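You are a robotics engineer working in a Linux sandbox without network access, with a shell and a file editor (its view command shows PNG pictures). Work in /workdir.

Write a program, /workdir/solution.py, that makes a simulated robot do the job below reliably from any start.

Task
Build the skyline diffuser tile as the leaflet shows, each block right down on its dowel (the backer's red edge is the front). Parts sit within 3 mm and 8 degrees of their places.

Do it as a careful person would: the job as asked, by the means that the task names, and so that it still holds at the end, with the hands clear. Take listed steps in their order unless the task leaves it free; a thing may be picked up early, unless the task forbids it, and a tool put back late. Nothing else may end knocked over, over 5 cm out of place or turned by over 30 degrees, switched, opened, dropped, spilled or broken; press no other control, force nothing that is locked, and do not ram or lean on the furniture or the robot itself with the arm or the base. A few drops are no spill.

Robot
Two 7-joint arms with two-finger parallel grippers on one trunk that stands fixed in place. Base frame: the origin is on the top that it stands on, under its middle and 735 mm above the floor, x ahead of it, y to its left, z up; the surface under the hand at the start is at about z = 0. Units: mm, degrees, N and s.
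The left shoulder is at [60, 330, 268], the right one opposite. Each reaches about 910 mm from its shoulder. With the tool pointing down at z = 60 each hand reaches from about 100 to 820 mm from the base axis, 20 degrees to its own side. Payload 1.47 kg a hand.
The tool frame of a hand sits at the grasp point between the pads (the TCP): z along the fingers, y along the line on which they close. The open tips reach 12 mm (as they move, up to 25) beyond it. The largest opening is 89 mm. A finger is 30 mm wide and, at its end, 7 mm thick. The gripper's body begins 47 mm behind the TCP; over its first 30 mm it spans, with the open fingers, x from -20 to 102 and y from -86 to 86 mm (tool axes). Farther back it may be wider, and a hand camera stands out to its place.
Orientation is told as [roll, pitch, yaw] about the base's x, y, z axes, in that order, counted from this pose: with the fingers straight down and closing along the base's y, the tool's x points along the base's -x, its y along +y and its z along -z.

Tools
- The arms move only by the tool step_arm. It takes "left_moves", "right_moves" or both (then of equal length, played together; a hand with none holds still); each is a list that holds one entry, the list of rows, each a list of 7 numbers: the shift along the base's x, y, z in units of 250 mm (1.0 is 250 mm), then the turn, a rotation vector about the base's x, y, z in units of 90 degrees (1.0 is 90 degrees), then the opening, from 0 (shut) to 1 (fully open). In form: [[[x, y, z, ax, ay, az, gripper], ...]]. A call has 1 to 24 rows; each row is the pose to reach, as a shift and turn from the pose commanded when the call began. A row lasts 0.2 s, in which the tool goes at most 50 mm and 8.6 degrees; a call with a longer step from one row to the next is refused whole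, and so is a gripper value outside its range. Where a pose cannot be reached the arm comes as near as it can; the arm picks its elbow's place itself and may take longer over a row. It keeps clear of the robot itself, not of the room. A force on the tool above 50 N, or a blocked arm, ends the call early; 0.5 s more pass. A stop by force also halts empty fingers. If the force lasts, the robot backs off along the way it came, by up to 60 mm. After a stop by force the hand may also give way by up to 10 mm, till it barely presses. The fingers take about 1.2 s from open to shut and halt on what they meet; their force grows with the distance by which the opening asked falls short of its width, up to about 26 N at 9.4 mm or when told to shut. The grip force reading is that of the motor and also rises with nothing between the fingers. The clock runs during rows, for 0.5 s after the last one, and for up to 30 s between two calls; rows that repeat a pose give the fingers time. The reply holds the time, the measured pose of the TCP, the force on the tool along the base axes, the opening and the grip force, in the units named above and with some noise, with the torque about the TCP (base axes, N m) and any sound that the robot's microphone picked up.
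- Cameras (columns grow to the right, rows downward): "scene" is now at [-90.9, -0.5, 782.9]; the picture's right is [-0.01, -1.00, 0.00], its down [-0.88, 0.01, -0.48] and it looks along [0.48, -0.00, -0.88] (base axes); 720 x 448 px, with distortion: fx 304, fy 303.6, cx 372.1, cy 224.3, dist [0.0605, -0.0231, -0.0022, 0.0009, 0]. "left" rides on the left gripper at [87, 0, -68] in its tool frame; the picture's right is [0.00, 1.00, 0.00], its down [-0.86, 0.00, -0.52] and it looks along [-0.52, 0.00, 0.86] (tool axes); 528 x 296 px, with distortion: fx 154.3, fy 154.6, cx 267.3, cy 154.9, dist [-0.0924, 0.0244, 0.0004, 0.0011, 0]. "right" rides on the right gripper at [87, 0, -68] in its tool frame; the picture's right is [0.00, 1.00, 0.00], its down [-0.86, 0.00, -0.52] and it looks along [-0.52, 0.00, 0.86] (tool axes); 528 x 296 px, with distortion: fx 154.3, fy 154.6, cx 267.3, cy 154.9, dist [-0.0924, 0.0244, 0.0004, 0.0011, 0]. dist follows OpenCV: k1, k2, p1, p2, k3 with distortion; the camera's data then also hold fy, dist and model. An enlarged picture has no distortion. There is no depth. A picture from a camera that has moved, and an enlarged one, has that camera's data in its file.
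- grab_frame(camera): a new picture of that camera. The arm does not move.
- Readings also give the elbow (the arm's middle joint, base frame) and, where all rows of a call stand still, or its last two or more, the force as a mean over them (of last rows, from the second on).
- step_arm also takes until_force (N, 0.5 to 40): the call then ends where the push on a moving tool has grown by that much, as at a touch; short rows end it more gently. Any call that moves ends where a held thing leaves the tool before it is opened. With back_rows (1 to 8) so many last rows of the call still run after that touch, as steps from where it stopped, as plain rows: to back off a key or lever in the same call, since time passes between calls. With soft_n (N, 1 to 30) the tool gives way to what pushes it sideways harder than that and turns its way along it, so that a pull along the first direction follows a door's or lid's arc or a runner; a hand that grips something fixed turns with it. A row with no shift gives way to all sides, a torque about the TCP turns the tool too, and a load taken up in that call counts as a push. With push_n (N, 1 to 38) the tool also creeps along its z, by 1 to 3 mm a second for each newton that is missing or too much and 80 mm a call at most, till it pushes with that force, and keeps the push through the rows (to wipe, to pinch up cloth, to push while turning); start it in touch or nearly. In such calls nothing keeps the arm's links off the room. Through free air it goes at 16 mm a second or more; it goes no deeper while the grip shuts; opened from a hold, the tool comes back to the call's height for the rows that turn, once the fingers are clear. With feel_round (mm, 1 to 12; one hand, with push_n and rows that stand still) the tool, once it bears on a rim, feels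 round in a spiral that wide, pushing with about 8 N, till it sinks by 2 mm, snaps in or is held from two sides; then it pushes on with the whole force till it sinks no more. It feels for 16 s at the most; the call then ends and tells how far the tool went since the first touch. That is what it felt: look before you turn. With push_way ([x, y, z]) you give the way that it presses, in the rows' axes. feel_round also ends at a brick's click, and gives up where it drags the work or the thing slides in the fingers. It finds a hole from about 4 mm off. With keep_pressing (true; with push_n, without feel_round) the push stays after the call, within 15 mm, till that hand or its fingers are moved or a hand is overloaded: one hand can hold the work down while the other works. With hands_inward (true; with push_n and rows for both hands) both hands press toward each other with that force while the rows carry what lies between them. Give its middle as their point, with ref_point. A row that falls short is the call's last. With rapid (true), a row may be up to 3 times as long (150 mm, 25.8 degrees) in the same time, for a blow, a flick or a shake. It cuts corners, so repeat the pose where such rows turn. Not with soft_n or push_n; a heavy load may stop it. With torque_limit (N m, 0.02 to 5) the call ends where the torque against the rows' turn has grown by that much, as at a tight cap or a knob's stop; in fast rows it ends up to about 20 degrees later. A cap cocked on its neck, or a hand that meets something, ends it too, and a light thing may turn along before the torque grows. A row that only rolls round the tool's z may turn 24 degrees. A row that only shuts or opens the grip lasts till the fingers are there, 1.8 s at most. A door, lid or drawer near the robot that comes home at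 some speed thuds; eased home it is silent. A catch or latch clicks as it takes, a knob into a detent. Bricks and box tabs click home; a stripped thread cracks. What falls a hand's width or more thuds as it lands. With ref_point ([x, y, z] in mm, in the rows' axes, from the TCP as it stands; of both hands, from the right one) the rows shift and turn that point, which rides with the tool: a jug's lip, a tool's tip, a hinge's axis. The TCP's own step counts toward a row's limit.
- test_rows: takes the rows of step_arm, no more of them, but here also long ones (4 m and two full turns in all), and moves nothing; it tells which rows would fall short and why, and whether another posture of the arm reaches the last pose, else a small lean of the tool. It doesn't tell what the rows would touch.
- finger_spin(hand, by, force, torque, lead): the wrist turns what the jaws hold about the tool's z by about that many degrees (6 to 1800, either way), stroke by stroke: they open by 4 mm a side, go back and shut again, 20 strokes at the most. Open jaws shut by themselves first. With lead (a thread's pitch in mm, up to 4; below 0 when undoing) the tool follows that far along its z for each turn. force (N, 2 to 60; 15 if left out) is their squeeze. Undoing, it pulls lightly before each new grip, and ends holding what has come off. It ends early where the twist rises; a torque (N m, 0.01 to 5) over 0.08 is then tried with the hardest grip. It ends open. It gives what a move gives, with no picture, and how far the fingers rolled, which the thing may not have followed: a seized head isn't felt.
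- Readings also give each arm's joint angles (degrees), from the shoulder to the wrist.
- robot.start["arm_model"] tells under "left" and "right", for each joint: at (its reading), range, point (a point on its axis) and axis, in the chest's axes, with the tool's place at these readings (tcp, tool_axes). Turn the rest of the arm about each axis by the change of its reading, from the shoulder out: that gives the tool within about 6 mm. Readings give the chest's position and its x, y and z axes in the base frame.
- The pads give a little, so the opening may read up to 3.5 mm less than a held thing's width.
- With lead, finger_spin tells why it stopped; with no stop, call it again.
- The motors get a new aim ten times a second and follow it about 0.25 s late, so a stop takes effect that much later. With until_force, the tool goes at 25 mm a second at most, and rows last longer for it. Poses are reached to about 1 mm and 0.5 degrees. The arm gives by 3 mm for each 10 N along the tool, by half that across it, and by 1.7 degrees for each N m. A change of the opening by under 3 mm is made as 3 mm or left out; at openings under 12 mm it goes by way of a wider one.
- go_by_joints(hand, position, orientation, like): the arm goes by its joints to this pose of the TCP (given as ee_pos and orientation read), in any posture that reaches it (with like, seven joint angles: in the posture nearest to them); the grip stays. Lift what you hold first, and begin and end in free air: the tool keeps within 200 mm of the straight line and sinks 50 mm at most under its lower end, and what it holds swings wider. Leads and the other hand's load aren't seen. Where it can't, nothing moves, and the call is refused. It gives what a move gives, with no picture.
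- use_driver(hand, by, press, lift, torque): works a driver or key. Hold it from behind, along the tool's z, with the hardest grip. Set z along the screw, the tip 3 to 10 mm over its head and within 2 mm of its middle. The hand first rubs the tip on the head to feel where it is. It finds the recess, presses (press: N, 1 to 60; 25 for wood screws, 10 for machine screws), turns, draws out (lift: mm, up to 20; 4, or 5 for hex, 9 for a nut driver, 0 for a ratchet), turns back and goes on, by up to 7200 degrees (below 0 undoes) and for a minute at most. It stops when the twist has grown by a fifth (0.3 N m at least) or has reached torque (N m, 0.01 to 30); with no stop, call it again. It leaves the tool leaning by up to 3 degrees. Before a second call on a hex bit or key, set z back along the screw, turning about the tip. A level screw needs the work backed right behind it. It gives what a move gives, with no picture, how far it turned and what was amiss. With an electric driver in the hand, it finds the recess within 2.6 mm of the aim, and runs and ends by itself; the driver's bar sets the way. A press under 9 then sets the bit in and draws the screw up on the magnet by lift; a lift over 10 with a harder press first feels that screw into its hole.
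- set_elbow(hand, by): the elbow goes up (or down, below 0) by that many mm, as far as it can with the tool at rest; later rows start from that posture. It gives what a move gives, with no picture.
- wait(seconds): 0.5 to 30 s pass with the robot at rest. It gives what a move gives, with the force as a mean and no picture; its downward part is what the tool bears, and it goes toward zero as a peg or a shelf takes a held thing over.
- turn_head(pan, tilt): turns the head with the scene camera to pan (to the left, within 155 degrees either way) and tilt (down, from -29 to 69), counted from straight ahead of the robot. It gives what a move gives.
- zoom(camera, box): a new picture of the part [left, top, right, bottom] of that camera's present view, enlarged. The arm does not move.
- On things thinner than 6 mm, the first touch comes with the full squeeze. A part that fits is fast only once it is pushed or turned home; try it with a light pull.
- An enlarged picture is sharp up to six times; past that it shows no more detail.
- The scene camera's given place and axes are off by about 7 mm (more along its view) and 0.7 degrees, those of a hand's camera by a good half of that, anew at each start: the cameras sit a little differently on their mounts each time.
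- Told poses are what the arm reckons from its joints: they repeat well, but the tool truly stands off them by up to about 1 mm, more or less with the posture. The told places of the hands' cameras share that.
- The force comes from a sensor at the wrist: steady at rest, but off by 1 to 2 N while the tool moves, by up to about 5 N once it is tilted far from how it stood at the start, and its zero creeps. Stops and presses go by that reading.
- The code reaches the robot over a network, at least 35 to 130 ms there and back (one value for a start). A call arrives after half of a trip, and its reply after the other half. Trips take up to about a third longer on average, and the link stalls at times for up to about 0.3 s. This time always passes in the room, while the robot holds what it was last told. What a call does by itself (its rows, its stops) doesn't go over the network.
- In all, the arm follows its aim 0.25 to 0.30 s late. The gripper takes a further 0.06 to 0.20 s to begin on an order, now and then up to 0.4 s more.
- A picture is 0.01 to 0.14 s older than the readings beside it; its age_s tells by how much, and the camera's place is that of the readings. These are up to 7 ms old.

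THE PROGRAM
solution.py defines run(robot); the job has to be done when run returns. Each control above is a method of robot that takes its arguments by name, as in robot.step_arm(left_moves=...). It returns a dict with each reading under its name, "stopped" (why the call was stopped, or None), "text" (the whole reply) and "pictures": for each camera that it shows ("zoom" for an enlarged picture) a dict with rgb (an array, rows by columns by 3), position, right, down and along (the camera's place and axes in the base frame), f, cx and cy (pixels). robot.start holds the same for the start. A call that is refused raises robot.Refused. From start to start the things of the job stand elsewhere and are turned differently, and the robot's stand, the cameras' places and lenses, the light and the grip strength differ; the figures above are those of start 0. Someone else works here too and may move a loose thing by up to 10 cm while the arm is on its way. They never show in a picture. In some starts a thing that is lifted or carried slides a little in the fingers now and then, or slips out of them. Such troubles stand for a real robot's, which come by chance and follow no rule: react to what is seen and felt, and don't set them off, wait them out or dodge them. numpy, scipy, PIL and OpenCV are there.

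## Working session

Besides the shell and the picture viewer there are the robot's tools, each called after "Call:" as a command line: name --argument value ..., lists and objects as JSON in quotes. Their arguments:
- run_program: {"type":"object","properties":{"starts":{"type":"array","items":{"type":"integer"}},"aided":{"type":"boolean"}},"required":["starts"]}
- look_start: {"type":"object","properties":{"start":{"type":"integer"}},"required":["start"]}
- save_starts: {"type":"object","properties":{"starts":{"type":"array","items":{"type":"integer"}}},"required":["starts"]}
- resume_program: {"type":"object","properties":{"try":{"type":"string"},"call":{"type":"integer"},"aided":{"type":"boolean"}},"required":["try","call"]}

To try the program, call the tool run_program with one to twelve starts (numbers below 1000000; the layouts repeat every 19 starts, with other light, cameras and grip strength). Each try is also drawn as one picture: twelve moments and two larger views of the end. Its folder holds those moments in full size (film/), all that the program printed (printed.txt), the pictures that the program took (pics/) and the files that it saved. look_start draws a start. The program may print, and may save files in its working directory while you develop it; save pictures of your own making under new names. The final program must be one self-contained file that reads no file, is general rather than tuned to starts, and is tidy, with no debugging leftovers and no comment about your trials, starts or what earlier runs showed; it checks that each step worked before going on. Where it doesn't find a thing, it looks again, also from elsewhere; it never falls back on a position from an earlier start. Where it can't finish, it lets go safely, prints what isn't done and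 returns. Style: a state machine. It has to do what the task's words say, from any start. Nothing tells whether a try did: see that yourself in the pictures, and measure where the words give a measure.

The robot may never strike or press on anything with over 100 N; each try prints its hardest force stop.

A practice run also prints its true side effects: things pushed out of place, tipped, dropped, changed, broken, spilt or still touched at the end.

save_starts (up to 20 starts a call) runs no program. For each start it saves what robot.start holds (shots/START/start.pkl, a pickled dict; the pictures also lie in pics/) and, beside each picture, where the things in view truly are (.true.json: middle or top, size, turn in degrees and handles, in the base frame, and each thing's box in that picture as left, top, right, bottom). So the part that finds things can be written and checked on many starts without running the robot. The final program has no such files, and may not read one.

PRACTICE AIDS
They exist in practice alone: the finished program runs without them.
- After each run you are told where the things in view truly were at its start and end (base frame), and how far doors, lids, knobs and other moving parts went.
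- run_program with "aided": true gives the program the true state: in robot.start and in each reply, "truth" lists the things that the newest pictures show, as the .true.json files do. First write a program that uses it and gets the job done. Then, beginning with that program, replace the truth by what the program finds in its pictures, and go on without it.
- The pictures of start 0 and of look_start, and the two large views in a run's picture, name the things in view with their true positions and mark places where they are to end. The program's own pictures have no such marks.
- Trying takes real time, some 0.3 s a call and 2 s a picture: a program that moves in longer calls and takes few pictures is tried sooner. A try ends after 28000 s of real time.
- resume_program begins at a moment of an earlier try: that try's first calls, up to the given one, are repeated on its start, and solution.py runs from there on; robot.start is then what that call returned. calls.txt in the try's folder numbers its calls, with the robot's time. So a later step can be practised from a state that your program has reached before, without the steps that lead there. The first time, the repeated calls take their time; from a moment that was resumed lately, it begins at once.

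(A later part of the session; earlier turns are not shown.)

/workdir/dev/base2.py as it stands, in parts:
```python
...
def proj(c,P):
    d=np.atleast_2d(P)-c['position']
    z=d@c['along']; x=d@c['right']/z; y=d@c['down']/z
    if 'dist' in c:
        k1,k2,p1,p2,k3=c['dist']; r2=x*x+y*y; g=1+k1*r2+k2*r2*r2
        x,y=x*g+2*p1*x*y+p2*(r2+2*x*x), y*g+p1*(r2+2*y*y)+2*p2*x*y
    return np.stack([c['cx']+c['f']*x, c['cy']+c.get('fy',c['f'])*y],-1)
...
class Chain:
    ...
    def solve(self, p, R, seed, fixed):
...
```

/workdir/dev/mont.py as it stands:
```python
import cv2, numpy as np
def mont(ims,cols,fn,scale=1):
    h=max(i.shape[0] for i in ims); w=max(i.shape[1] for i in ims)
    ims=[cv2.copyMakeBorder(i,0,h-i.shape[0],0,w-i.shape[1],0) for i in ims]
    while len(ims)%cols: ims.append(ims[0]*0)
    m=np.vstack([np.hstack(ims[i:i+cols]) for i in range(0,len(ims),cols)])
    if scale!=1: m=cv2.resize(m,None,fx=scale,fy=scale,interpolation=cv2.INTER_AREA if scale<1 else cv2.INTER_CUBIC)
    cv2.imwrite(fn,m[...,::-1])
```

View /workdir/runs/007_start29/film.png

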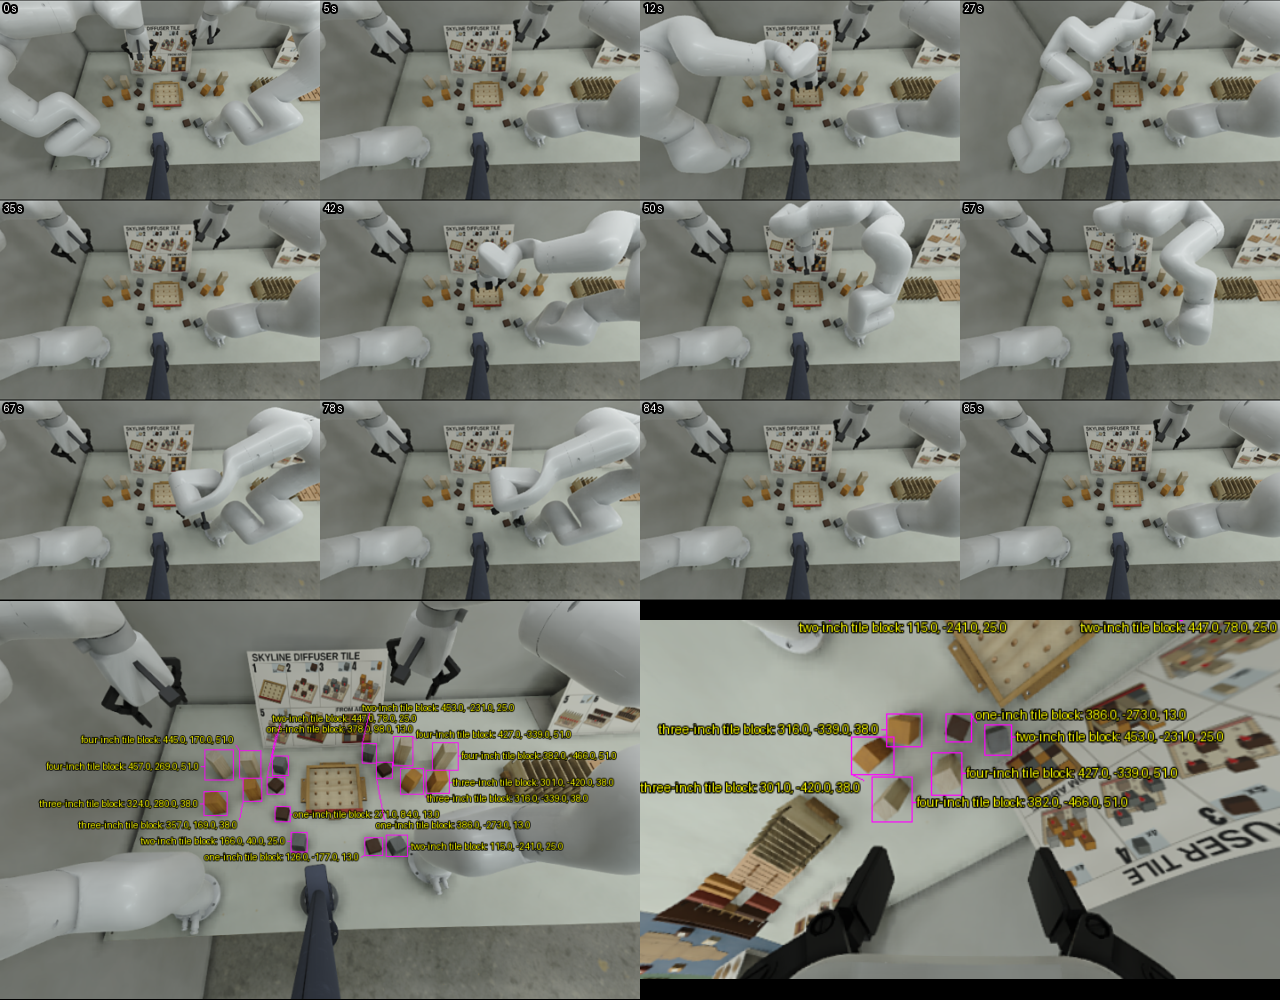

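```bash
cd /workdir/dev; cat > p1_geo.py <<'EOF'
"""Build the skyline diffuser tile: set sixteen blocks on the backer's dowels as the leaflet shows.

Units are mm, degrees and N. Places are in the robot's base frame unless a name says otherwise.
"""
import itertools
from dataclasses import dataclass, replace

import cv2
import numpy as np
from scipy.ndimage import gaussian_filter1d
from scipy.spatial.transform import Rotation

# The kit. A block's kind is its index here, which is also the order of the leaflet's steps.
KINDS = ("brown one-inch", "grey two-inch", "orange three-inch", "pale four-inch")
LENGTHS = (25.4, 50.8, 76.2, 101.6)
SIDE = 38.1
PITCH = 39.3
BACKER_SIZE = (180.0, 180.0, 20.0)
PLATE_Z, DOWEL_TOP_Z, DOWEL_RADIUS = 12.0, 26.0, 4.0
CELLS = list(itertools.product(range(4), range(4)))  # (row from the back, column from the left)

UP = np.array([0.0, 0.0, 1.0])


# ---------------------------------------------------------------- geometry

def turn(axis, degrees):
    return Rotation.from_euler(axis, degrees, degrees=True).as_matrix()


def turn_by(rotation_vector):
    return cv2.Rodrigues(np.radians(np.asarray(rotation_vector, float)))[0]


def turn_between(start, end):
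    """The rotation vector, in the base frame, that takes the axes `start` to `end`."""
    return Rotation.from_matrix(end @ start.T).as_rotvec(degrees=True)


def wrap(angle, period=360.0):
    return (angle + period / 2) % period - period / 2


def unit(vectors):
    return vectors / np.maximum(np.linalg.norm(vectors, axis=-1, keepdims=True), 1e-9)


def lattice(*axes):
    return np.stack(np.meshgrid(*axes, indexing="ij"), -1).reshape(-1, len(axes)).astype(float)


@dataclass(frozen=True, eq=False)
class Pose:
    p: np.ndarray
    R: np.ndarray

    @staticmethod
    def level(x, y, z, yaw=0.0):
        return Pose(np.array([x, y, z], float), turn("z", yaw))

    def __matmul__(self, other):
        if isinstance(other, Pose):
            return Pose(self.p + self.R @ other.p, self.R @ other.R)
        return np.asarray(other, float) @ self.R.T + self.p

    @property
    def inverse(self):
        return Pose(-self.R.T @ self.p, self.R.T)

    @property
    def yaw(self):
        return np.degrees(np.arctan2(self.R[1, 0], self.R[0, 0]))

    def shifted(self, by):
        return Pose(self.p + by, self.R)

    def at_height(self, z):
        return self.shifted(UP * (z - self.p[2]))

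    def nudged(self, change):
        """This pose after a shift and a rotation vector, both in its own axes."""
        return self @ Pose(np.asarray(change[:3], float), turn_by(change[3:]))

    def toward(self, other, part):
        return Pose(self.p + part * (other.p - self.p), turn_by(part * turn_between(self.R, other.R)) @ self.R)


@dataclass(frozen=True, eq=False)
class Box:
    """A cuboid about its middle. A block's own z runs along its length, away from the hole."""
    pose: Pose
    size: tuple
    kind: int = -1

    @staticmethod
    def block(kind, pose):
        return Box(pose, (SIDE, SIDE, LENGTHS[kind]), kind)

    @property
    def half(self):
        return np.array(self.size) / 2

    @property
    def corners(self):
        return self.pose @ (lattice((-1, 1), (-1, 1), (-1, 1)) * self.half)

    @property
    def top(self):
        return self.corners[:, 2].max()

    @property
    def bottom(self):
        return self.corners[:, 2].min()

    @property
    def upright(self):
        return self.pose.R[2, 2] > 0.98

    def grown(self, by):
        return replace(self, size=tuple(np.array(self.size) + 2 * np.asarray(by)))

    def distance(self, points):
        """Of each point from the surface; below zero inside."""
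        out = np.abs(self.pose.inverse @ points) - self.half
        return np.linalg.norm(np.maximum(out, 0), axis=-1) + np.minimum(out.max(-1), 0)

    def skin(self, spacing):
        """Points all over the surface."""
        points = lattice(*[np.linspace(-h, h, int(np.ceil(2 * h / spacing)) + 1) for h in self.half])
        return self.pose @ points[(np.abs(points) > self.half - 1e-6).any(1)]

    def hides(self, eye, points):
        """For each point, whether the box stands between it and the eye."""
        start = self.pose.inverse @ eye
        way = self.pose.inverse @ points - start + 1e-9
        a, b = (-self.half - start) / way, (self.half - start) / way
        enters, leaves = np.minimum(a, b).max(-1), np.maximum(a, b).min(-1)
        return (enters < leaves) & (enters < 1) & (leaves > 0)

    def outline(self, eye, creases=True, count=7):
        """Points on the edges that the eye sees, and the edges' directions, in the box's own axes."""
        eye = self.pose.inverse @ eye
        points, ways = [], []
        for axis, i, j in ((0, 1, 2), (1, 0, 2), (2, 0, 1)):
            for a, b in itertools.product((-1, 1), (-1, 1)):
                faces = int(a * eye[i] > self.half[i]) + int(b * eye[j] > self.half[j])
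                if faces == 1 or (faces == 2 and creases):
                    edge = np.zeros((count, 3))
                    edge[:, axis], edge[:, i], edge[:, j] = np.linspace(-0.8, 0.8, count), a, b
                    points.append(edge * self.half)
                    ways.append(np.tile(np.eye(3)[axis], (count, 1)))
        return np.vstack(points), np.vstack(ways)

    def faces(self, eye):
        """Points on the faces that are turned to the eye, in the base frame."""
        eye = self.pose.inverse @ eye
        spots = lattice((-0.6, 0, 0.6), (-0.6, 0, 0.6))
        seen = [np.insert(spots, axis, np.sign(eye[axis]), axis=1) for axis in range(3)
                if abs(eye[axis]) - self.half[axis] > 0.15 * np.linalg.norm(eye)]
        return self.pose @ (np.vstack(seen) * self.half)


def cell_offset(cell):
    """A dowel's place in the backer's axes, whose x points away from the red edge."""
    return np.array([1.5 - cell[0], 1.5 - cell[1], 0.0]) * PITCH


def seated(backer, cell, kind):
    """A block as it sits right down on the dowel of this cell."""
    pose = backer.pose @ Pose(cell_offset(cell), np.eye(3))
    return Box.block(kind, pose.at_height(PLATE_Z + LENGTHS[kind] / 2))


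EOF
cat > p2_see.py <<'EOF'
# ---------------------------------------------------------------- pictures

def camera_pose(picture):
    return Pose(np.array(picture["position"], float),
                np.column_stack([picture["right"], picture["down"], picture["along"]]))


def read_pixels(image, pixels):
    flat = np.clip(pixels, -1, 4000).reshape(-1, 2).astype(np.float32)
    parts = [cv2.remap(image, part[:, None], None, cv2.INTER_LINEAR, borderMode=cv2.BORDER_REPLICATE)
             for part in np.array_split(flat, len(flat) // 30000 + 1) if len(part)]
    return np.concatenate(parts or [image[:0, :1]]).reshape(pixels.shape[:-1] + image.shape[2:])


def opponent(rgb):
    """Brightness, red against green, green against blue."""
    red, green, blue = np.moveaxis(rgb, -1, 0)
    return np.stack([(red + green + blue) / 3, red - green, green - blue], -1)


class View:
    """An enlarged (undistorted) picture, with colours taken relative to the bare table."""

    def __init__(self, picture, mount_error=np.zeros(6), covers=()):
        self.told = camera_pose(picture)
        self.camera = self.told.nudged(mount_error)
        self.focal = picture["f"]
        self.middle = np.array([picture["cx"], picture["cy"]])
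        self.covers = list(covers)
        rgb = picture["rgb"].astype(np.float32)
        self.size = np.array(rgb.shape[1::-1])
        rgb = (rgb + 2) / (self.table_colour(rgb) + 2)
        self.tone = opponent(rgb) * np.float32([1.0, 1.8, 1.3])
        self.hue = opponent(np.log(cv2.GaussianBlur(rgb, (0, 0), 1.5)))

    def table_colour(self, rgb):
        pixels = self.project(lattice(np.arange(60, 470, 6), np.arange(-460, 460, 6), [0]))
        colours = read_pixels(cv2.blur(rgb, (3, 3)), pixels[self.contains(pixels)])
        colours = colours if len(colours) > 100 else rgb[::4, ::4].reshape(-1, 3)
        for channel, keep in ((colours[:, 1], 65), (colours[:, 1] / (colours[:, 0] + 1), 60)):
            colours = np.where((channel >= np.nanpercentile(channel, 100 - keep))[:, None], colours, np.nan)
        return np.nan_to_num(np.nanmedian(colours, 0), nan=128).astype(np.float32)

    @property
    def eye(self):
        return self.camera.p

    def project(self, points, camera=None):
        local = (camera or self.camera).inverse @ points
        return self.middle + self.focal * local[..., :2] / np.maximum(local[..., 2:], 1.0)

    def onto_level(self, pixels, z):
        rays = np.insert((pixels - self.middle) / self.focal, 2, 1.0, axis=-1) @ self.camera.R.T
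        return self.eye + rays * (z - self.eye[2]) / rays[..., 2:]

    def contains(self, pixels, margin=3):
        return ((pixels >= margin) & (pixels < self.size - margin)).all(-1)

    def sees(self, points, behind=()):
        seen = self.contains(self.project(points))
        for box in [*self.covers, *behind]:
            seen &= ~box.hides(self.eye, points)
        return seen

    def pixels_per_mm(self, point):
        return self.focal / np.linalg.norm(point - self.eye)

    def nearest_edges(self, pixels, normals, reach):
        """How far along its normal the clearest edge lies from each pixel, and its contrast."""
        steps = np.arange(-np.ceil(reach) - 4, np.ceil(reach) + 4.1, 0.5)
        line = pixels[:, None] + normals[:, None] * steps[:, None]
        along = normals[:, None, ::-1] * [1, -1]
        profile = read_pixels(self.tone, np.stack([line + k * along for k in range(-3, 4)])).mean(0)
        contrast = 7 * np.linalg.norm(gaussian_filter1d(profile, 2.2, axis=1, order=1), axis=2)
        left, here, right = contrast[:, :-2], contrast[:, 1:-1], contrast[:, 2:]
        steps = steps[1:-1]
        peaks = (here >= left) & (here >= right) & (np.abs(steps) <= reach + 0.5)
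        merit = peaks * np.sqrt(here) * np.exp(-0.7 * (steps / reach) ** 2)
        best = np.arange(len(pixels)), merit.argmax(1)
        fine = 0.25 * (right - left)[best] / np.maximum((2 * here - left - right)[best], 1e-6)
        return steps[best[1]] + np.clip(fine, -0.25, 0.25), (here * peaks)[best]

    def looks_like(self, kind, points):
        light, red, yellow = np.moveaxis(read_pixels(self.hue, self.project(points)), -1, 0)
        return [(red > 0.14) & (yellow < 0.42) & (light < -0.55) & (red < 0.65),
                (np.abs(red) < 0.075) & (yellow < 0.06) & (light < -0.24) & (light > -1.6),
                (red > 0.18) & (yellow > 0.42),
                (red > 0.015) & (red < 0.2) & (yellow > -0.01) & (yellow < 0.45) & (light > -1.0)][kind]

    def red_bars(self):
        """The pixels of each patch of the backer's red, the largest first."""
        red = (self.hue[..., 1] > 0.55) & (self.hue[..., 2] < 0.35)
        _, labels, stats, _ = cv2.connectedComponentsWithStats(red.astype(np.uint8))
        order = [n for n in np.argsort(-stats[:, 4]) if n > 0 and stats[n, 4] > 40]
        return [np.argwhere(labels == n)[:, ::-1].astype(float) for n in order[:12]]


CLEAR_EDGE = 0.03


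def fit_edges(views, x, spread, reaches, poses, features):
    """Adjust the unknowns x till a model's edges lie on the edges in the views.

    poses(x, view) gives the model's and the camera's pose; features(pose, view) gives points on the
    visible edges and their directions. spread is how far x may be off; reaches are in mm.
    Returns x and the share of the edges that the pictures bear out.
    """
    first, x, spread = np.array(x, float), np.array(x, float), np.array(spread, float)
    support = 0.0

    def project(x, view, points):
        pose, camera = poses(x, view)
        return view.project(pose @ points, camera)

    def misses(x):
        return np.concatenate([((project(x, view, points) - edge) * normals).sum(1) / scale
                               for view, points, edge, normals, scale in found])

    for reach in reaches:
        found, contrasts, blur = [], [], []
        for view in views:
            pose = poses(x, view)[0]
            points, ways = features(pose, view)
            if not len(points):
                continue
            pixels, scale = project(x, view, points), view.pixels_per_mm(pose.p)
            normals = unit(project(x, view, points + ways) - pixels)[:, ::-1] * [1, -1]
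            offsets, contrast = view.nearest_edges(pixels, normals, max(reach * scale, 1.5))
            found.append((view, points, pixels + normals * offsets[:, None], normals, scale))
            contrasts.append(contrast)
            blur.append(np.full(len(points), max(0.3, 0.5 / scale)))
        if not found:
            return x, 0.0
        contrast, blur = np.concatenate(contrasts), np.concatenate(blur)
        slopes = np.column_stack([(misses(x + step) - misses(x)) / 0.01 for step in 0.01 * np.eye(len(x))])
        for _ in range(4):
            miss = misses(x)
            weights = np.minimum(contrast / (2 * CLEAR_EDGE), 1) ** 2 / (blur ** 2 + (reach / 5) ** 2 + miss ** 2)
            x = x - np.linalg.solve(slopes.T @ (weights[:, None] * slopes) + np.diag(spread ** -2),
                                    slopes.T @ (weights * miss) + (x - first) / spread ** 2)
        support = np.mean((np.abs(misses(x)) < 2.2 * blur) & (contrast > CLEAR_EDGE))
    return x, support


def fit_box(view, box, reaches, spread, behind=(), in_base_axes=True):
    """The box moved onto its edges in the view, and the share of them that was found."""
    free = np.flatnonzero(spread)

    def moved(x, view):
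        change = np.zeros(6)
        change[free] = x
        if in_base_axes:
            return Pose(box.pose.p + change[:3], turn_by(change[3:]) @ box.pose.R), view.camera
        return box.pose.nudged(change), view.camera

    def edges(pose, view):
        points, ways = replace(box, pose=pose).outline(view.eye)
        seen = view.sees(pose @ points, behind)
        keep = seen if seen.sum() >= 14 else np.zeros_like(seen)
        return points[keep], ways[keep]

    x, support = fit_edges([view], np.zeros(len(free)), np.array(spread)[free], reaches, moved, edges)
    return replace(box, pose=moved(x, view)[0]), support


def colour_share(view, block, behind=()):
    points = block.faces(view.eye)
    points = points[view.sees(points, behind)]
    return view.looks_like(block.kind, points).mean() if len(points) >= 5 else 0.0


# ---------------------------------------------------------------- finding the blocks

ON_TABLE = (10, 10, 0, 0, 0, 15)


def block_guesses(view, kind, lying, spots, count):
    """Blocks at the spots where a patch of this kind's colour has the edges of its upper face."""
    length, height = (LENGTHS[kind], SIDE) if lying else (SIDE, LENGTHS[kind])
    spots = spots + UP * height
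    spots = spots[view.sees(spots)]
    spots = spots[view.looks_like(kind, spots)]
    ring = 9 * lattice((-1, 0, 1), (-1, 0, 1), [0])
    spots = spots[view.looks_like(kind, spots[:, None] + ring).mean(1) > 0.6]
    if not len(spots):
        return []
    half, along = np.array([length, SIDE, 0]) / 2, np.linspace(-0.7, 0.7, 5)
    outward = np.array([(1, 0, 0), (-1, 0, 0), (0, 1, 0), (0, -1, 0)])[:, None]
    rim = (outward + outward[..., [1, 0, 2]] * along[:, None]) * half
    tone = cv2.GaussianBlur(view.tone, (0, 0), max(1.0, view.pixels_per_mm(spots.mean(0))))
    yaws = np.arange(0, 180 if lying else 90, 7.5)
    scores = []
    for yaw in yaws:
        inner, outer = [read_pixels(tone, view.project(spots[:, None, None] + (rim + step * outward) @ turn("z", yaw).T))
                        for step in (-2.5, 2.5)]
        contrast = np.linalg.norm(inner - outer, axis=-1)
        scores.append(np.log(np.minimum(contrast, 0.3) + 0.02).mean((1, 2)))
    best, scores = np.argmax(scores, 0), np.max(scores, 0)
    guesses = []
    while len(guesses) < count and scores.max() > np.log(0.05):
        n = scores.argmax()
        pose = Pose(spots[n] - UP * height / 2, turn("z", yaws[best[n]]) @ turn("y", 90 * lying))
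        guesses.append(Box.block(kind, pose))
        scores[np.linalg.norm(spots - spots[n], axis=1) < 11] = -np.inf
    return guesses


def overlap(a, b):
    return a.distance(b.grown(-4).skin(15)).min() < 0


def find_blocks(view, area, fixed, lying_kinds=(), count=10):
    """The blocks on the table within area (x0, x1, y0, y1), each with how well the view bears it out."""
    spots = lattice(np.arange(area[0], area[1], 3), np.arange(area[2], area[3], 3), [0])
    for box in fixed:
        spots = spots[box.distance(spots + UP * 5) > 12]
    shapes = [(kind, False) for kind in range(4)] + [(kind, True) for kind in lying_kinds]
    guesses = [guess for kind, lying in shapes for guess in block_guesses(view, kind, lying, spots, count)]

    def rated(block, reaches, others):
        behind = [*fixed, *[other.grown(1.0) for other in others]]
        block, support = fit_box(view, block, reaches, ON_TABLE, behind)
        shown = view.sees(block.faces(view.eye), behind).mean()
        return block, support * min(1.0, colour_share(view, block, behind) + 0.2) * min(1.0, shown + 0.55)

    left = [rated(guess, (4, 2, 1), []) for guess in guesses]
    found = []
    while left:
        block, score = left.pop(int(np.argmax([score for _, score in left])))
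        if score < 0.55:
            break
        found.append((block, score))
        others = [other for other, _ in found]
        left = [rated(guess, (3, 1.5, 1), others) if block.hides(view.eye, guess.skin(20)).any() else (guess, score)
                for guess, score in left if score > 0.15 and not overlap(block, guess)]
    return found


# ---------------------------------------------------------------- finding the backer

def bar_on_level(view, pixels, z):
    """Middle, length and facing of a red bar at this height; the facing points away from the robot."""
    points = view.onto_level(pixels, z)[:, :2]
    way = np.linalg.eigh(np.cov(points.T))[1][:, 1]
    low, high = np.percentile((points - points.mean(0)) @ way, [0.5, 99.5])
    return points.mean(0) + way * (low + high) / 2, high - low, wrap(np.degrees(np.arctan2(way[1], way[0])) - 90, 180)


def backer_edges(pose, view):
    """The backer's outline and the flanks of its dowels."""
    points, ways = Box(pose, BACKER_SIZE).outline(view.eye, creases=False, count=16)
    points, ways = [points], [ways]
    for cell in CELLS:
        sight = (pose.inverse @ view.eye - cell_offset(cell))
        heading = np.arctan2(sight[1], sight[0])
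        angles = heading + np.radians([-120, -90, -60, -20, 20, 60, 90, 120])
        heights = np.array([23.5, 18, 12, 12, 12, 12, 18, 23.5]) - BACKER_SIZE[2] / 2
        cos, sin = np.cos(angles), np.sin(angles)
        points.append(cell_offset(cell) + np.column_stack([DOWEL_RADIUS * cos, DOWEL_RADIUS * sin, heights]))
        ways.append(0.1 * np.column_stack([-sin, cos, 0 * cos]))
    points, ways = np.vstack(points), np.vstack(ways)
    seen = view.sees(pose @ points)
    return points[seen], ways[seen]


def backer_at(x, y, yaw):
    return Box(Pose.level(x, y, BACKER_SIZE[2] / 2, yaw), BACKER_SIZE)


def backer_behind_bar(view, pixels, facing):
    """The backer whose red edge this bar would be, if its length fits."""
    middle, length, yaw = bar_on_level(view, pixels, BACKER_SIZE[2] - 1)
    if abs(length - BACKER_SIZE[1]) < 15:
        return backer_at(*(middle + 85 * turn("z", yaw + facing)[:2, 0]), yaw + facing)


def fit_backer(views, backer, place_spread, mount_spread, reaches):
    """The backer and the camera's mounting error that together explain the views."""
    def poses(x, view):
        return backer_at(*x[:3]).pose, view.told.nudged(x[3:])

    mount = views[0].told.inverse @ views[0].camera
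    first = [*backer.pose.p[:2], backer.pose.yaw, *mount.p, *turn_between(np.eye(3), mount.R)]
    spread = [*place_spread, *[mount_spread[0]] * 3, *[mount_spread[1]] * 3]
    x, support = fit_edges(views, first, spread, reaches, poses, backer_edges)
    return backer_at(*x[:3]), x[3:], support


def find_backer(view):
    for pixels, facing in itertools.product(view.red_bars(), (0, 180)):
        guess = backer_behind_bar(view, pixels, facing)
        if guess:
            backer, _, support = fit_backer([view], guess, (10, 10, 5), (5, 0.3), (7, 5, 3, 2))
            if support > 0.5:
                return backer


EOF
cat > lib.py <<'EOF'
import os,glob,pickle,json,time
D=os.path.dirname(os.path.abspath(__file__))
exec(''.join(open(f).read() for f in sorted(glob.glob(D+'/p[0-9]_*.py'))))
from mont import mont
np.set_printoptions(suppress=True,precision=2,linewidth=180)
def truth(start):
    T=json.load(open(f'{D}/../shots/{start%19}/pics/000_scene.true.json'))['things']
    return [Box.block(int(round(t['size'][2]/25.4))-1,Pose.level(*t['centre'][:2],t['size'][2]/2,t['yaw'])) for t in T]
def draw(im,view,box,col=(255,0,0),k=1):
    c=((view.project(box.corners)+.5)*k-.5)*16
    for i in range(8):
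        for b in (1,2,4):
            if not i&b: cv2.line(im,tuple(c[i].astype(int)),tuple(c[i|b].astype(int)),col,1,cv2.LINE_AA,4)
EOF
cat > t1.py <<'EOF'
from lib import *
for run in ['007_start29','005_start28','005_start25','005_start29']:
    L=pickle.load(open(f'../runs/{run}/log.pkl','rb')); st=int(run.split('start')[1]); T=truth(st)
    bs=[find_backer(View(l['pic'])) for l in L[:3]]
    print(run,[(b.pose.p[:2],round(b.pose.yaw,1)) if b else None for b in bs],[l['pic']['f'] for l in L[:3]])
    b0=[b for b in bs if b][0]
    for h in('left','right'):
        C=[l for l in L if l['cam']==h and l['tag'] in('cal','cal0')]
        t=time.time()
        vs=[View(l['pic']) for l in C[:4]]
        b=b0
        b,e,s=fit_backer(vs,b,(10,10,2),(4,.5),(14,10,6,4,2,1,.7))
        print(' ',h,b.pose.p[:2],round(b.pose.yaw,2),e,round(s,2),round(time.time()-t,1))
        for l in L:
            if l['cam']==h and l['tag'].startswith('cal'):
                v=View(l['pic'],e); b2,_,s=fit_backer([v],b,(5,5,2),(.001,.0001),(3,2,1,.7))
                if run[2]=='7': print('    ',l['tag'],(b2.pose.p-b.pose.p)[:2],round(b2.pose.yaw-b.pose.yaw,2),round(s,2))
        for l in L:
            if l['cam']==h and l['tag']=='blk' and run[-2:]!='29':
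                v=View(l['pic'],e); x,y=l['target']['centre'][:2]; t=time.time()
                F=find_blocks(v,(x-60,x+60,y-60,y+60),[b],count=4)
                o=[]
                for f,s in F:
                    m=min(T,key=lambda t:np.linalg.norm(t.pose.p-f.pose.p))
                    o.append(f"k{f.kind}{m.kind} {(f.pose.p-m.pose.p)[:2].round(1)} {wrap(f.pose.yaw-m.pose.yaw,90):.1f} s{s:.2f}")
                print('     ',round(time.time()-t,1),o)
EOF
python3 t1.py 2>&1 | sed 's/np.float64//g; s/array//g'
```

```text
007_start29 [(([343.86, -77.43]), (-5.9)), (([343.99, -77.59]), (-5.9)), (([342.85, -78.23]), (-5.9))] [573.8, 596.3, 902.2]
  left [340.15 -80.16] -5.4 [ 0.53  1.23  1.13  0.15 -0.22 -0.09] 0.27 0.2
     cal0 [-0.77 -1.23] -0.67 0.51
     cal0 [-1.31  0.92] -0.15 0.27
     cal0 [1.09 0.59] -1.13 0.35
     cal0 [-0.72  0.02] 0.82 0.28
     cal1 [-1.23 -1.13] -0.76 0.44
     cal-1 [-1.25 -0.82] -0.91 0.47
     cal0 [-1.27 -0.94] -0.9 0.47
  right [341.44 -77.76] -6.75 [ 1.05 -2.76 -1.39 -0.11  0.06 -0.12] 0.44 0.2
     cal0 [0.02 0.25] -0.02 0.5
     cal0 [-0.13 -0.02] -0.05 0.42
     cal0 [0.19 0.02] -0.03 0.42
     cal0 [ 0.04 -0.4 ] -0.03 0.4
     cal1 [-0.19 -0.36] 0.08 0.49
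     cal-1 [-0.35 -0.39] 0.13 0.4
     cal0 [-0.2  -0.43] 0.1 0.44
005_start28 [(([244.53,  22.67]), (-6.6)), (([244.42,  22.99]), (-6.6)), None] [612.3, 602.5, 941.9]
  left [242.52  15.59] -6.63 [-8.63  2.14 -5.78  0.1   1.85  1.21] 0.56 0.1
      0.1 ['k00 [3.3 1.3] -3.3 s0.68', 'k11 [5.9 2.7] -2.6 s0.61']
      0.1 ['k11 [6.2 4. ] -1.7 s0.78', 'k00 [4.1 4.3] -1.5 s0.63']
      0.1 []
      0.1 []
      0.1 ['k22 [ 3.4 -7.4] -0.7 s0.71']
      0.1 []
      0.1 ['k00 [ 5.1 -3.3] -3.4 s0.65']
      0.1 []
  right [240.9   21.28] -6.88 [-2.   -4.42 -4.36 -0.61 -0.13 -0.09] 0.36 0.1
      0.0 ['k11 [-0.1 -1.9] 0.5 s0.57']
      0.1 ['k00 [ 0.6 -1.2] 0.5 s0.57']
      0.1 ['k00 [ 0.5 -2. ] 0.3 s0.57']
      0.1 []
      0.1 []
      0.1 []
      0.1 ['k03 [8.9 4.9] 16.1 s0.59']
      0.1 []
005_start25 [(([284.38,  55.93]), (-6.2)), (([284.05,  56.01]), (-6.3)), None] [603.2, 579.7, 916.4]
  left [286.28  58.07] -6.76 [-0.97 -0.27  2.75 -0.48 -0.01  0.04] 0.51 0.1
      0.1 ['k00 [ 2.2 -3.6] -0.1 s0.92']
      0.1 ['k11 [5.1 0.2] -0.8 s0.84']
      0.1 ['k00 [-1.7 -2.6] -0.3 s1.00']
      0.1 ['k22 [-1.8 -3. ] -0.7 s0.94']
      0.1 ['k22 [ 0.4 -3.7] -0.2 s1.00']
      0.1 ['k11 [-1.4 -3.2] -0.0 s0.94', 'k00 [-1.9 -3.2] -1.2 s0.90']
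      0.1 ['k33 [-3.6 -2.4] -0.4 s1.00']
      0.1 ['k33 [-2.  -3.4] -0.6 s1.00']
  right [289.56  60.27] -6.18 [-2.18 -1.8  -1.05 -0.05  0.24  0.19] 1.0 0.1
      0.1 ['k11 [ 0.7 -0.8] -0.1 s1.00']
      0.1 ['k22 [ 1.2 -1.1] -0.1 s1.00']
      0.1 ['k00 [1.7 0.3] 0.3 s1.00']
      0.1 ['k00 [1.1 0.5] 0.2 s1.00', 'k22 [ 1.8 -0.2] 0.8 s0.94']
      0.1 ['k22 [1.7 0.4] 0.7 s1.00']
      0.1 ['k11 [1.  0.7] 0.5 s1.00']
      0.1 ['k33 [ 1.2 -0.3] 0.9 s1.00']
      0.1 ['k33 [ 1.2 -0.1] 0.2 s1.00']
005_start29 [(([343.62, -77.44]), (-5.9)), (([344.13, -77.53]), (-5.9)), (([342.88, -78.31]), (-5.9))] [573.8, 596.3, 902.2]
  left [341.37 -78.55] -5.43 [ 6.71  6.55 -0.9   1.27 -0.99 -0.63] 0.3 0.1
  right [342.16 -75.47] -6.87 [ 4.99 -3.23  1.25 -0.05 -0.57 -0.43] 0.4 0.1
```

```bash
cd /workdir/dev; cat > t2.py <<'EOF'
from lib import *
ims=[]
for run,h in [('007_start29','left'),('005_start28','right'),('005_start25','left')]:
    L=pickle.load(open(f'../runs/{run}/log.pkl','rb'))
    b=find_backer(View(L[0]['pic']))
    C=[l for l in L if l['cam']==h and l['tag'] in('cal','cal0')][:4]
    vs=[View(l['pic']) for l in C]
    b,e,s=fit_backer(vs,b,(10,10,2),(4,.5),(14,10,6,4,2,1,.7))
    for l in C[:2]:
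        v=View(l['pic'],e); im=cv2.resize(l['pic']['rgb'],None,fx=1.5,fy=1.5)
        P,W=backer_edges(b.pose,v); uv=v.project(b.pose@P); n=unit(v.project(b.pose@(P+W))-uv)[:,::-1]*[1,-1]
        o,c=v.nearest_edges(uv,n,3)
        for u,m,cc in zip(uv,uv+n*o[:,None],c):
            cv2.circle(im,tuple(((u+.5)*1.5).astype(int)),1,(0,0,255),-1)
        print(np.percentile(c,[10,50,90]),np.percentile(np.abs(o),[10,50,90]))
        ims.append(im)
mont(ims,2,'/tmp/a.png')
EOF
python3 t2.py
```

```text
[0.   0.12 0.35] [0.21 1.52 6.25]
[0.   0.05 0.39] [0.28 1.77 6.25]
[0.02 0.06 0.45] [0.07 0.93 3.07]
[0.01 0.03 0.53] [0.11 0.98 3.4 ]
[0.21 0.33 0.46] [0.04 0.21 0.45]
[0.   0.09 0.27] [0.16 1.84 6.25]
```

View /tmp/a.png

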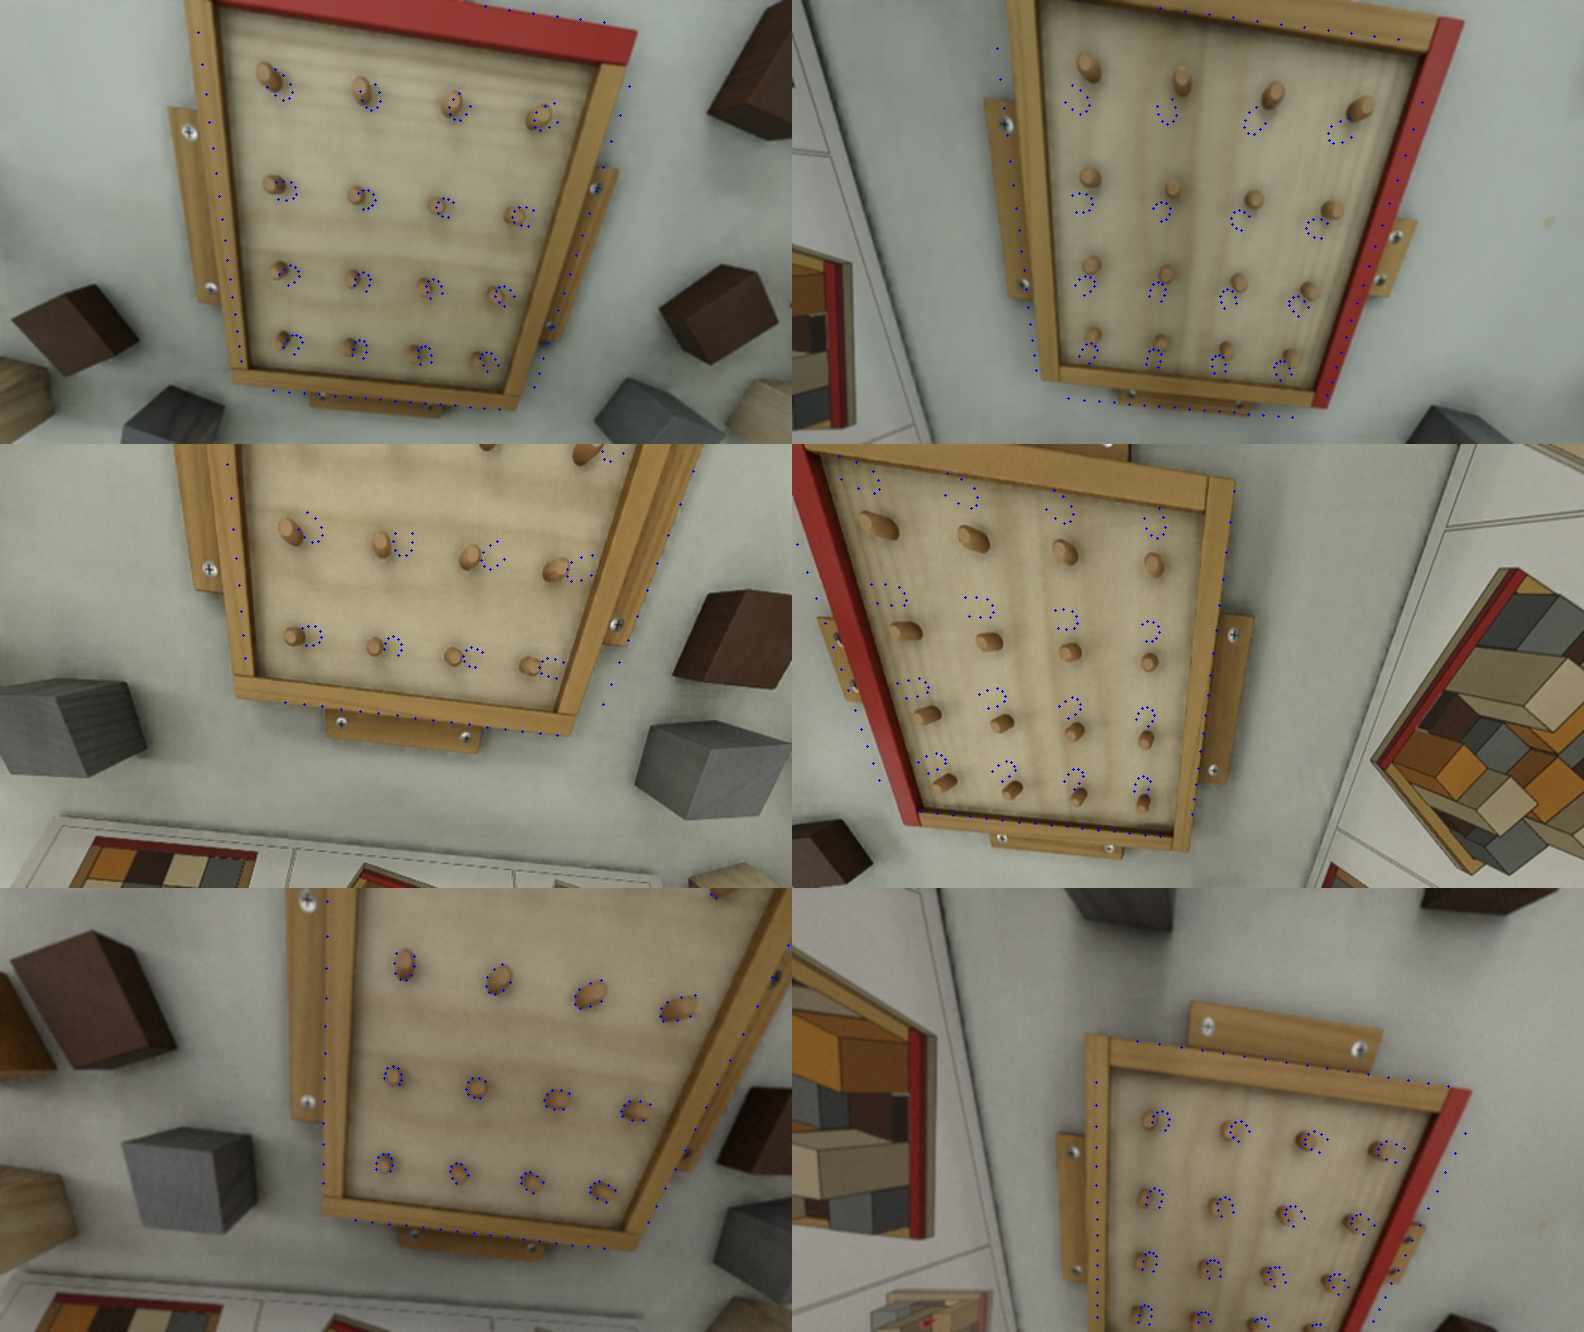

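```bash
cd /workdir/dev; python3 - <<'EOF'
s=open('p2_see.py').read()
a=s.index('def find_backer(view):')
s=s[:a]+'''def onto_dowels(view, backer):
    """The backer shifted to where the view shows sixteen reddish spots in its grid."""
    dowels = np.array([(backer.pose @ cell_offset(cell)) * [1, 1, 0] for cell in CELLS]) + UP * (PLATE_Z + 7)
    shifts = lattice(np.arange(-27, 28, 1.5), np.arange(-27, 28, 1.5), [0])
    scale = view.pixels_per_mm(backer.pose.p)
    red = np.clip(view.hue[..., 1], 0, 0.35)
    spot = cv2.GaussianBlur(red, (0, 0), 2 * scale) - cv2.GaussianBlur(red, (0, 0), 6 * scale)
    pixels = view.project(dowels + shifts[:, None])
    scores = (np.sqrt(np.clip(read_pixels(spot, pixels), 0, 0.06)) * view.contains(pixels)).sum(1)
    return replace(backer, pose=backer.pose.shifted(shifts[scores.argmax()]))


def find_backer(view):
    for pixels, facing in itertools.product(view.red_bars(), (0, 180)):
        guess = backer_behind_bar(view, pixels, facing)
        if guess:
            backer, _, support = fit_backer([view], onto_dowels(view, guess), (10, 10, 5), (5, 0.3), (3, 3, 2))
            if support > 0.6:
                return backer


def calibrate(pictures, backer):
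    """From a hand's pictures at several turns: the backer, the camera's mounting error and the support."""
    views = [View(picture) for picture in pictures]
    apparent = np.concatenate([onto_dowels(view, backer).pose.p[:2] for view in views])
    terms = np.vstack([np.hstack([np.eye(2), -view.camera.R[:2]]) for view in views])
    x = np.linalg.solve(terms.T @ terms + np.diag([0, 0, 0.02, 0.02, 0.02]), terms.T @ apparent)
    views = [View(picture, np.r_[x[2:], 0, 0, 0]) for picture in pictures]
    return fit_backer(views, backer_at(*x[:2], backer.pose.yaw), (10, 10, 2), (4, 0.6), (3, 3, 2, 1.5, 1, 0.7))


'''
open('p2_see.py','w').write(s)
s=open('t1.py').read()
s=s.replace("b,e,s=fit_backer(vs,b,(10,10,2),(4,.5),(14,10,6,4,2,1,.7))","b,e,s=calibrate([l['pic'] for l in C[:4]],b)")
open('t1.py','w').write(s)
EOF
python3 t1.py 2>&1 | sed 's/np.float64//g; s/array//g'
```

```text
007_start29 [(([343.86, -77.43]), (-5.9)), (([343.98, -77.59]), (-5.9)), (([342.49, -78.24]), (-5.9))] [573.8, 596.3, 902.2]
  left [339.11 -89.31] -6.38 [-6.24  1.02  1.69  0.08  0.43  0.05] 0.99 0.2
     cal0 [-0.05 -0.17] 0.01 0.99
     cal0 [-0.18  0.19] -0.03 1.0
     cal0 [ 0.18 -0.06] -0.01 0.98
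     cal0 [0.06 0.07] 0.01 0.99
     cal1 [-0.39  0.33] -0.0 0.99
     cal-1 [-0.33  0.25] 0.03 0.99
     cal0 [-0.22 -0.03] 0.03 0.99
  right [339.13 -89.12] -6.6 [ 2.5  -1.9  -3.61 -0.08 -0.19 -0.35] 0.99 0.2
     cal0 [-0.01  0.03] 0.03 0.99
     cal0 [-0.05  0.02] -0.01 1.0
     cal0 [0.03 0.02] -0.02 0.98
     cal0 [ 0.03 -0.08] -0.01 1.0
     cal1 [-0.18 -0.56] 0.02 0.98
     cal-1 [-0.4  -0.51] 0.0 0.99
     cal0 [-0.21 -0.48] -0.02 0.99
005_start28 [(([244.12,  23.1 ]), (-6.6)), (([244.04,  23.  ]), (-6.6)), None] [612.3, 602.5, 941.9]
  left [240.32  10.68] -6.98 [ 4.88 -5.69 -6.54 -0.95 -0.47 -0.36] 0.41 0.1
      0.1 ['k00 [-0.9 -1.6] -3.7 s0.62', 'k11 [-0.5 -2.2] -1.6 s0.57']
      0.1 ['k11 [ 2.5 -1.7] -0.5 s0.56']
      0.1 ['k22 [-2.5  2.2] -0.8 s0.57']
      0.1 ['k00 [-0.4  0.7] -0.2 s0.62']
      0.1 ['k33 [-3.1  3.3] 0.3 s0.57']
      0.1 []
      0.1 ['k11 [-1.6 -0.6] 1.7 s0.55']
      0.1 ['k33 [-4.9 -0.2] -0.0 s0.78']
  right [238.34  10.75] -6.77 [-2.39 -3.41 -9.72 -0.37 -0.41  0.05] 0.97 0.1
      0.0 ['k11 [-0.9 -0.8] 0.2 s1.00']
      0.1 ['k00 [-0.6 -0.2] 0.2 s0.90']
      0.1 ['k00 [-0.5 -0.8] 0.0 s0.86']
      0.1 ['k22 [-0.3  0.5] -0.2 s1.00']
      0.1 ['k22 [-0.1  0.2] 0.2 s1.00']
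      0.1 ['k33 [-0.3  0.4] -0.0 s1.00']
      0.1 ['k33 [-0.1 -0.2] 0.2 s1.00']
      0.1 ['k11 [-0.4 -0.2] -0.4 s1.00']
005_start25 [(([283.95,  56.02]), (-6.2)), (([283.53,  56.02]), (-6.3)), None] [603.2, 579.7, 916.4]
  left [289.16  60.69] -6.76 [ 2.39  3.14  4.39 -0.26 -0.16 -0.13] 0.99 0.1
      0.1 ['k00 [0.6 0. ] 0.0 s0.96']
      0.1 ['k11 [0.9 0.5] -0.6 s0.84']
      0.1 ['k00 [1.5 0. ] -0.2 s1.00']
      0.1 ['k22 [1.1 0.2] -0.5 s0.98']
      0.1 ['k22 [0.8 0.7] 0.0 s1.00']
      0.1 ['k11 [1.1 0.1] 0.0 s0.96', 'k00 [ 0.7 -0. ] -1.0 s0.93']
      0.0 ['k33 [ 0.2 -0. ] 0.0 s1.00']
      0.1 ['k33 [0.7 0. ] -0.2 s1.00']
  right [289.58  60.28] -6.2 [-2.17 -1.81 -1.06 -0.05  0.23  0.2 ] 1.0 0.1
      0.1 ['k11 [ 0.6 -0.8] -0.1 s1.00']
      0.1 ['k22 [ 1.1 -1.1] -0.1 s1.00']
      0.1 ['k00 [1.7 0.3] 0.3 s1.00']
      0.1 ['k00 [1.1 0.5] 0.2 s1.00', 'k22 [ 1.8 -0.2] 0.8 s0.94']
      0.1 ['k22 [1.7 0.4] 0.7 s1.00']
      0.1 ['k11 [1.  0.6] 0.5 s1.00']
      0.1 ['k33 [ 1.2 -0.3] 0.9 s1.00']
      0.1 ['k33 [ 1.2 -0.2] 0.2 s1.00']
005_start29 [(([343.61, -77.44]), (-5.9)), (([344.13, -77.53]), (-5.9)), (([339.99, -77.75]), (-6.0))] [573.8, 596.3, 902.2]
  left [339.29 -79.64] -6.65 [-3.73 -9.64 -5.98 -0.39  0.2  -0.02] 0.3 0.1
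  right [340.6  -78.31] -6.71 [ 2.57  4.8   1.9  -0.74 -0.4  -0.32] 0.43 0.1
```

```bash
cd /workdir/dev; cat > t3.py <<'EOF'
from lib import *
ims=[]
for run,bk in [('007_start29',(339.1,-89.2,-6.5)),('005_start28',(238.4,10.7,-6.7)),('005_start25',(289.4,60.5,-6.5))]:
    L=pickle.load(open(f'../runs/{run}/log.pkl','rb')); st=int(run.split('start')[1]); T=truth(st)
    b=backer_at(*bk); v=View(L[0]['pic']); b0=find_backer(v)
    e=np.r_[v.camera.R.T@(b.pose.p-b0.pose.p),0,0,0]
    _,e,s=fit_backer([View(l['pic'],e) for l in L[:2]],b,(.01,.01,.01),(7,.7),(3,3,2))
    print(run,e,s)
    for l,area in zip(L[:2],[(0,620,-50,520),(0,620,-520,50)]):
        v=View(l['pic'],e); t=time.time(); F=find_blocks(v,area,[b.grown((5,5,0))]); o=[]
        im=l['pic']['rgb'].copy()
        for f,s in F:
            m=min(T,key=lambda t:np.linalg.norm(t.pose.p-f.pose.p)); draw(im,v,f)
            o.append(f"k{f.kind}{m.kind} {(f.pose.p-m.pose.p)[:2].round(0)} {wrap(f.pose.yaw-m.pose.yaw,90):.0f} s{s:.2f}")
        print('  ',round(time.time()-t,1),o); ims.append(im)
    v=View(L[2]['pic'],e)
    for z in (20,30,40): print(z,[np.r_[bar_on_level(v,p,z)].round(1) for p in v.red_bars()[:4]])
    ims.append(L[2]['pic']['rgb'])
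mont(ims,3,'/tmp/a.png',.9)
EOF
python3 t3.py 2>&1 | sed 's/np.float64//g; s/array//g'
```

```text
007_start29 [ 8.87  2.31 -1.92 -0.08  0.2   0.52] 0.9419642857142857
   0.6 ['k11 [-2.  1.] 0 s0.97', 'k11 [1. 1.] 0 s0.97', 'k22 [-1.  3.] -1 s0.90', 'k00 [-0.  1.] -0 s0.90', 'k22 [-1.  2.] 2 s0.89', 'k00 [-1.  1.] 2 s0.82']
   0.6 ['k11 [-2. -0.] 1 s1.00', 'k33 [-1. -1.] 1 s1.00', 'k22 [-2. -1.] -0 s0.98', 'k11 [-2.  0.] 1 s0.97', 'k11 [ 0. -1.] 0 s0.95', 'k00 [-0. -0.] 2 s0.90', 'k22 [-1. -0.] 1 s0.89', 'k00 [-2.  0.] 2 s0.75']
20 [([252. , -79.5, 176.2,  -6.6]), ([554.1, -35.2,  93.9, -24.5]), ([ 514.6, -200.3,   98.6,   -6. ]), ([758.7,  70.9,  23.1, -20.8])]
30 [([247.4, -78.7, 173.9,  -6.6]), ([545.5, -34.9,  92.7, -24.5]), ([ 506.5, -197.9,   97.3,   -6. ]), ([747.5,  69.8,  22.8, -20.8])]
40 [([242.8, -77.9, 171.6,  -6.6]), ([537. , -34.7,  91.5, -24.5]), ([ 498.5, -195.5,   96. ,   -6. ]), ([736.3,  68.6,  22.5, -20.8])]
005_start28 [ 8.75  6.91 -7.1   0.23  0.28  0.01] 0.9888392857142857
   0.5 ['k11 [-1.  1.] -0 s0.95', 'k22 [1. 1.] -1 s0.95', 'k11 [1. 1.] 0 s0.94', 'k00 [1. 0.] 2 s0.87', 'k00 [-1.  2.] 0 s0.85', 'k22 [2. 1.] -0 s0.85', 'k10 [-55. 122.] 44 s0.60']
   0.6 ['k11 [-4.  0.] 1 s1.00', 'k22 [-3. -1.] -1 s0.98', 'k11 [-2. -1.] -0 s0.97', 'k22 [-3. -2.] -1 s0.97', 'k33 [-3. -2.] -1 s0.95', 'k00 [-3. -0.] -2 s0.92', 'k00 [-3.  1.] 2 s0.85', 'k31 [214.  74.] -11 s0.62', 'k33 [ 120. -209.] 42 s0.56']
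20 [([448.9,  14. ,  94.2, -23.6]), ([ 409.1, -151.3,   99.6,   -7. ]), ([652.2, 155. ,  89.1, -25.7]), ([647.9,  19.2,  10.1, -79.8])]
30 [([441.6,  13.7,  93. , -23.6]), ([ 402.3, -149.3,   98.3,   -7. ]), ([642.3, 152.9,  87.9, -25.7]), ([637.9,  18.9,  10. , -79.8])]
40 [([434.3,  13.5,  91.7, -23.6]), ([ 395.5, -147.4,   97. ,   -7. ]), ([632.3, 150.8,  86.8, -25.7]), ([628. ,  18.6,   9.8, -79.8])]
005_start25 [ 0.64 -1.   -1.07  0.56 -0.28  0.11] 0.9799107142857143
   0.6 ['k11 [1. 2.] 0 s0.98', 'k22 [0. 4.] 0 s0.98', 'k11 [-1.  1.] 0 s0.92', 'k00 [0. 1.] 2 s0.90', 'k22 [0. 2.] 0 s0.90', 'k00 [-1.  0.] -1 s0.85', 'k31 [272. 104.] -6 s0.68', 'k10 [-121. -107.] -26 s0.63']
   0.6 ['k22 [ 0. -2.] 1 s1.00', 'k11 [ 0. -0.] 0 s0.97', 'k11 [-1. -2.] -1 s0.95', 'k22 [-0. -2.] -0 s0.94', 'k00 [-0. -1.] -1 s0.90', 'k00 [-0. -1.] -0 s0.85', 'k33 [ 135. -227.] -18 s0.58']
20 [([205.8,  90.2, 136.2,  -5.6]), ([459.2,   4.9,  92.9, -21.3]), ([ 426.8, -159.7,   97.2,   -4.2]), ([656. , 145.9,  87.3, -23.5])]
30 [([201.9,  89.1, 134.4,  -5.6]), ([451.9,   4.9,  91.7, -21.3]), ([ 420. , -157.5,   95.9,   -4.2]), ([646.1, 144.1,  86.2, -23.5])]
40 [([197.9,  88. , 132.6,  -5.6]), ([444.6,   5. ,  90.4, -21.3]), ([ 413.2, -155.3,   94.6,   -4.2]), ([636.3, 142.2,  85. , -23.5])]
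```

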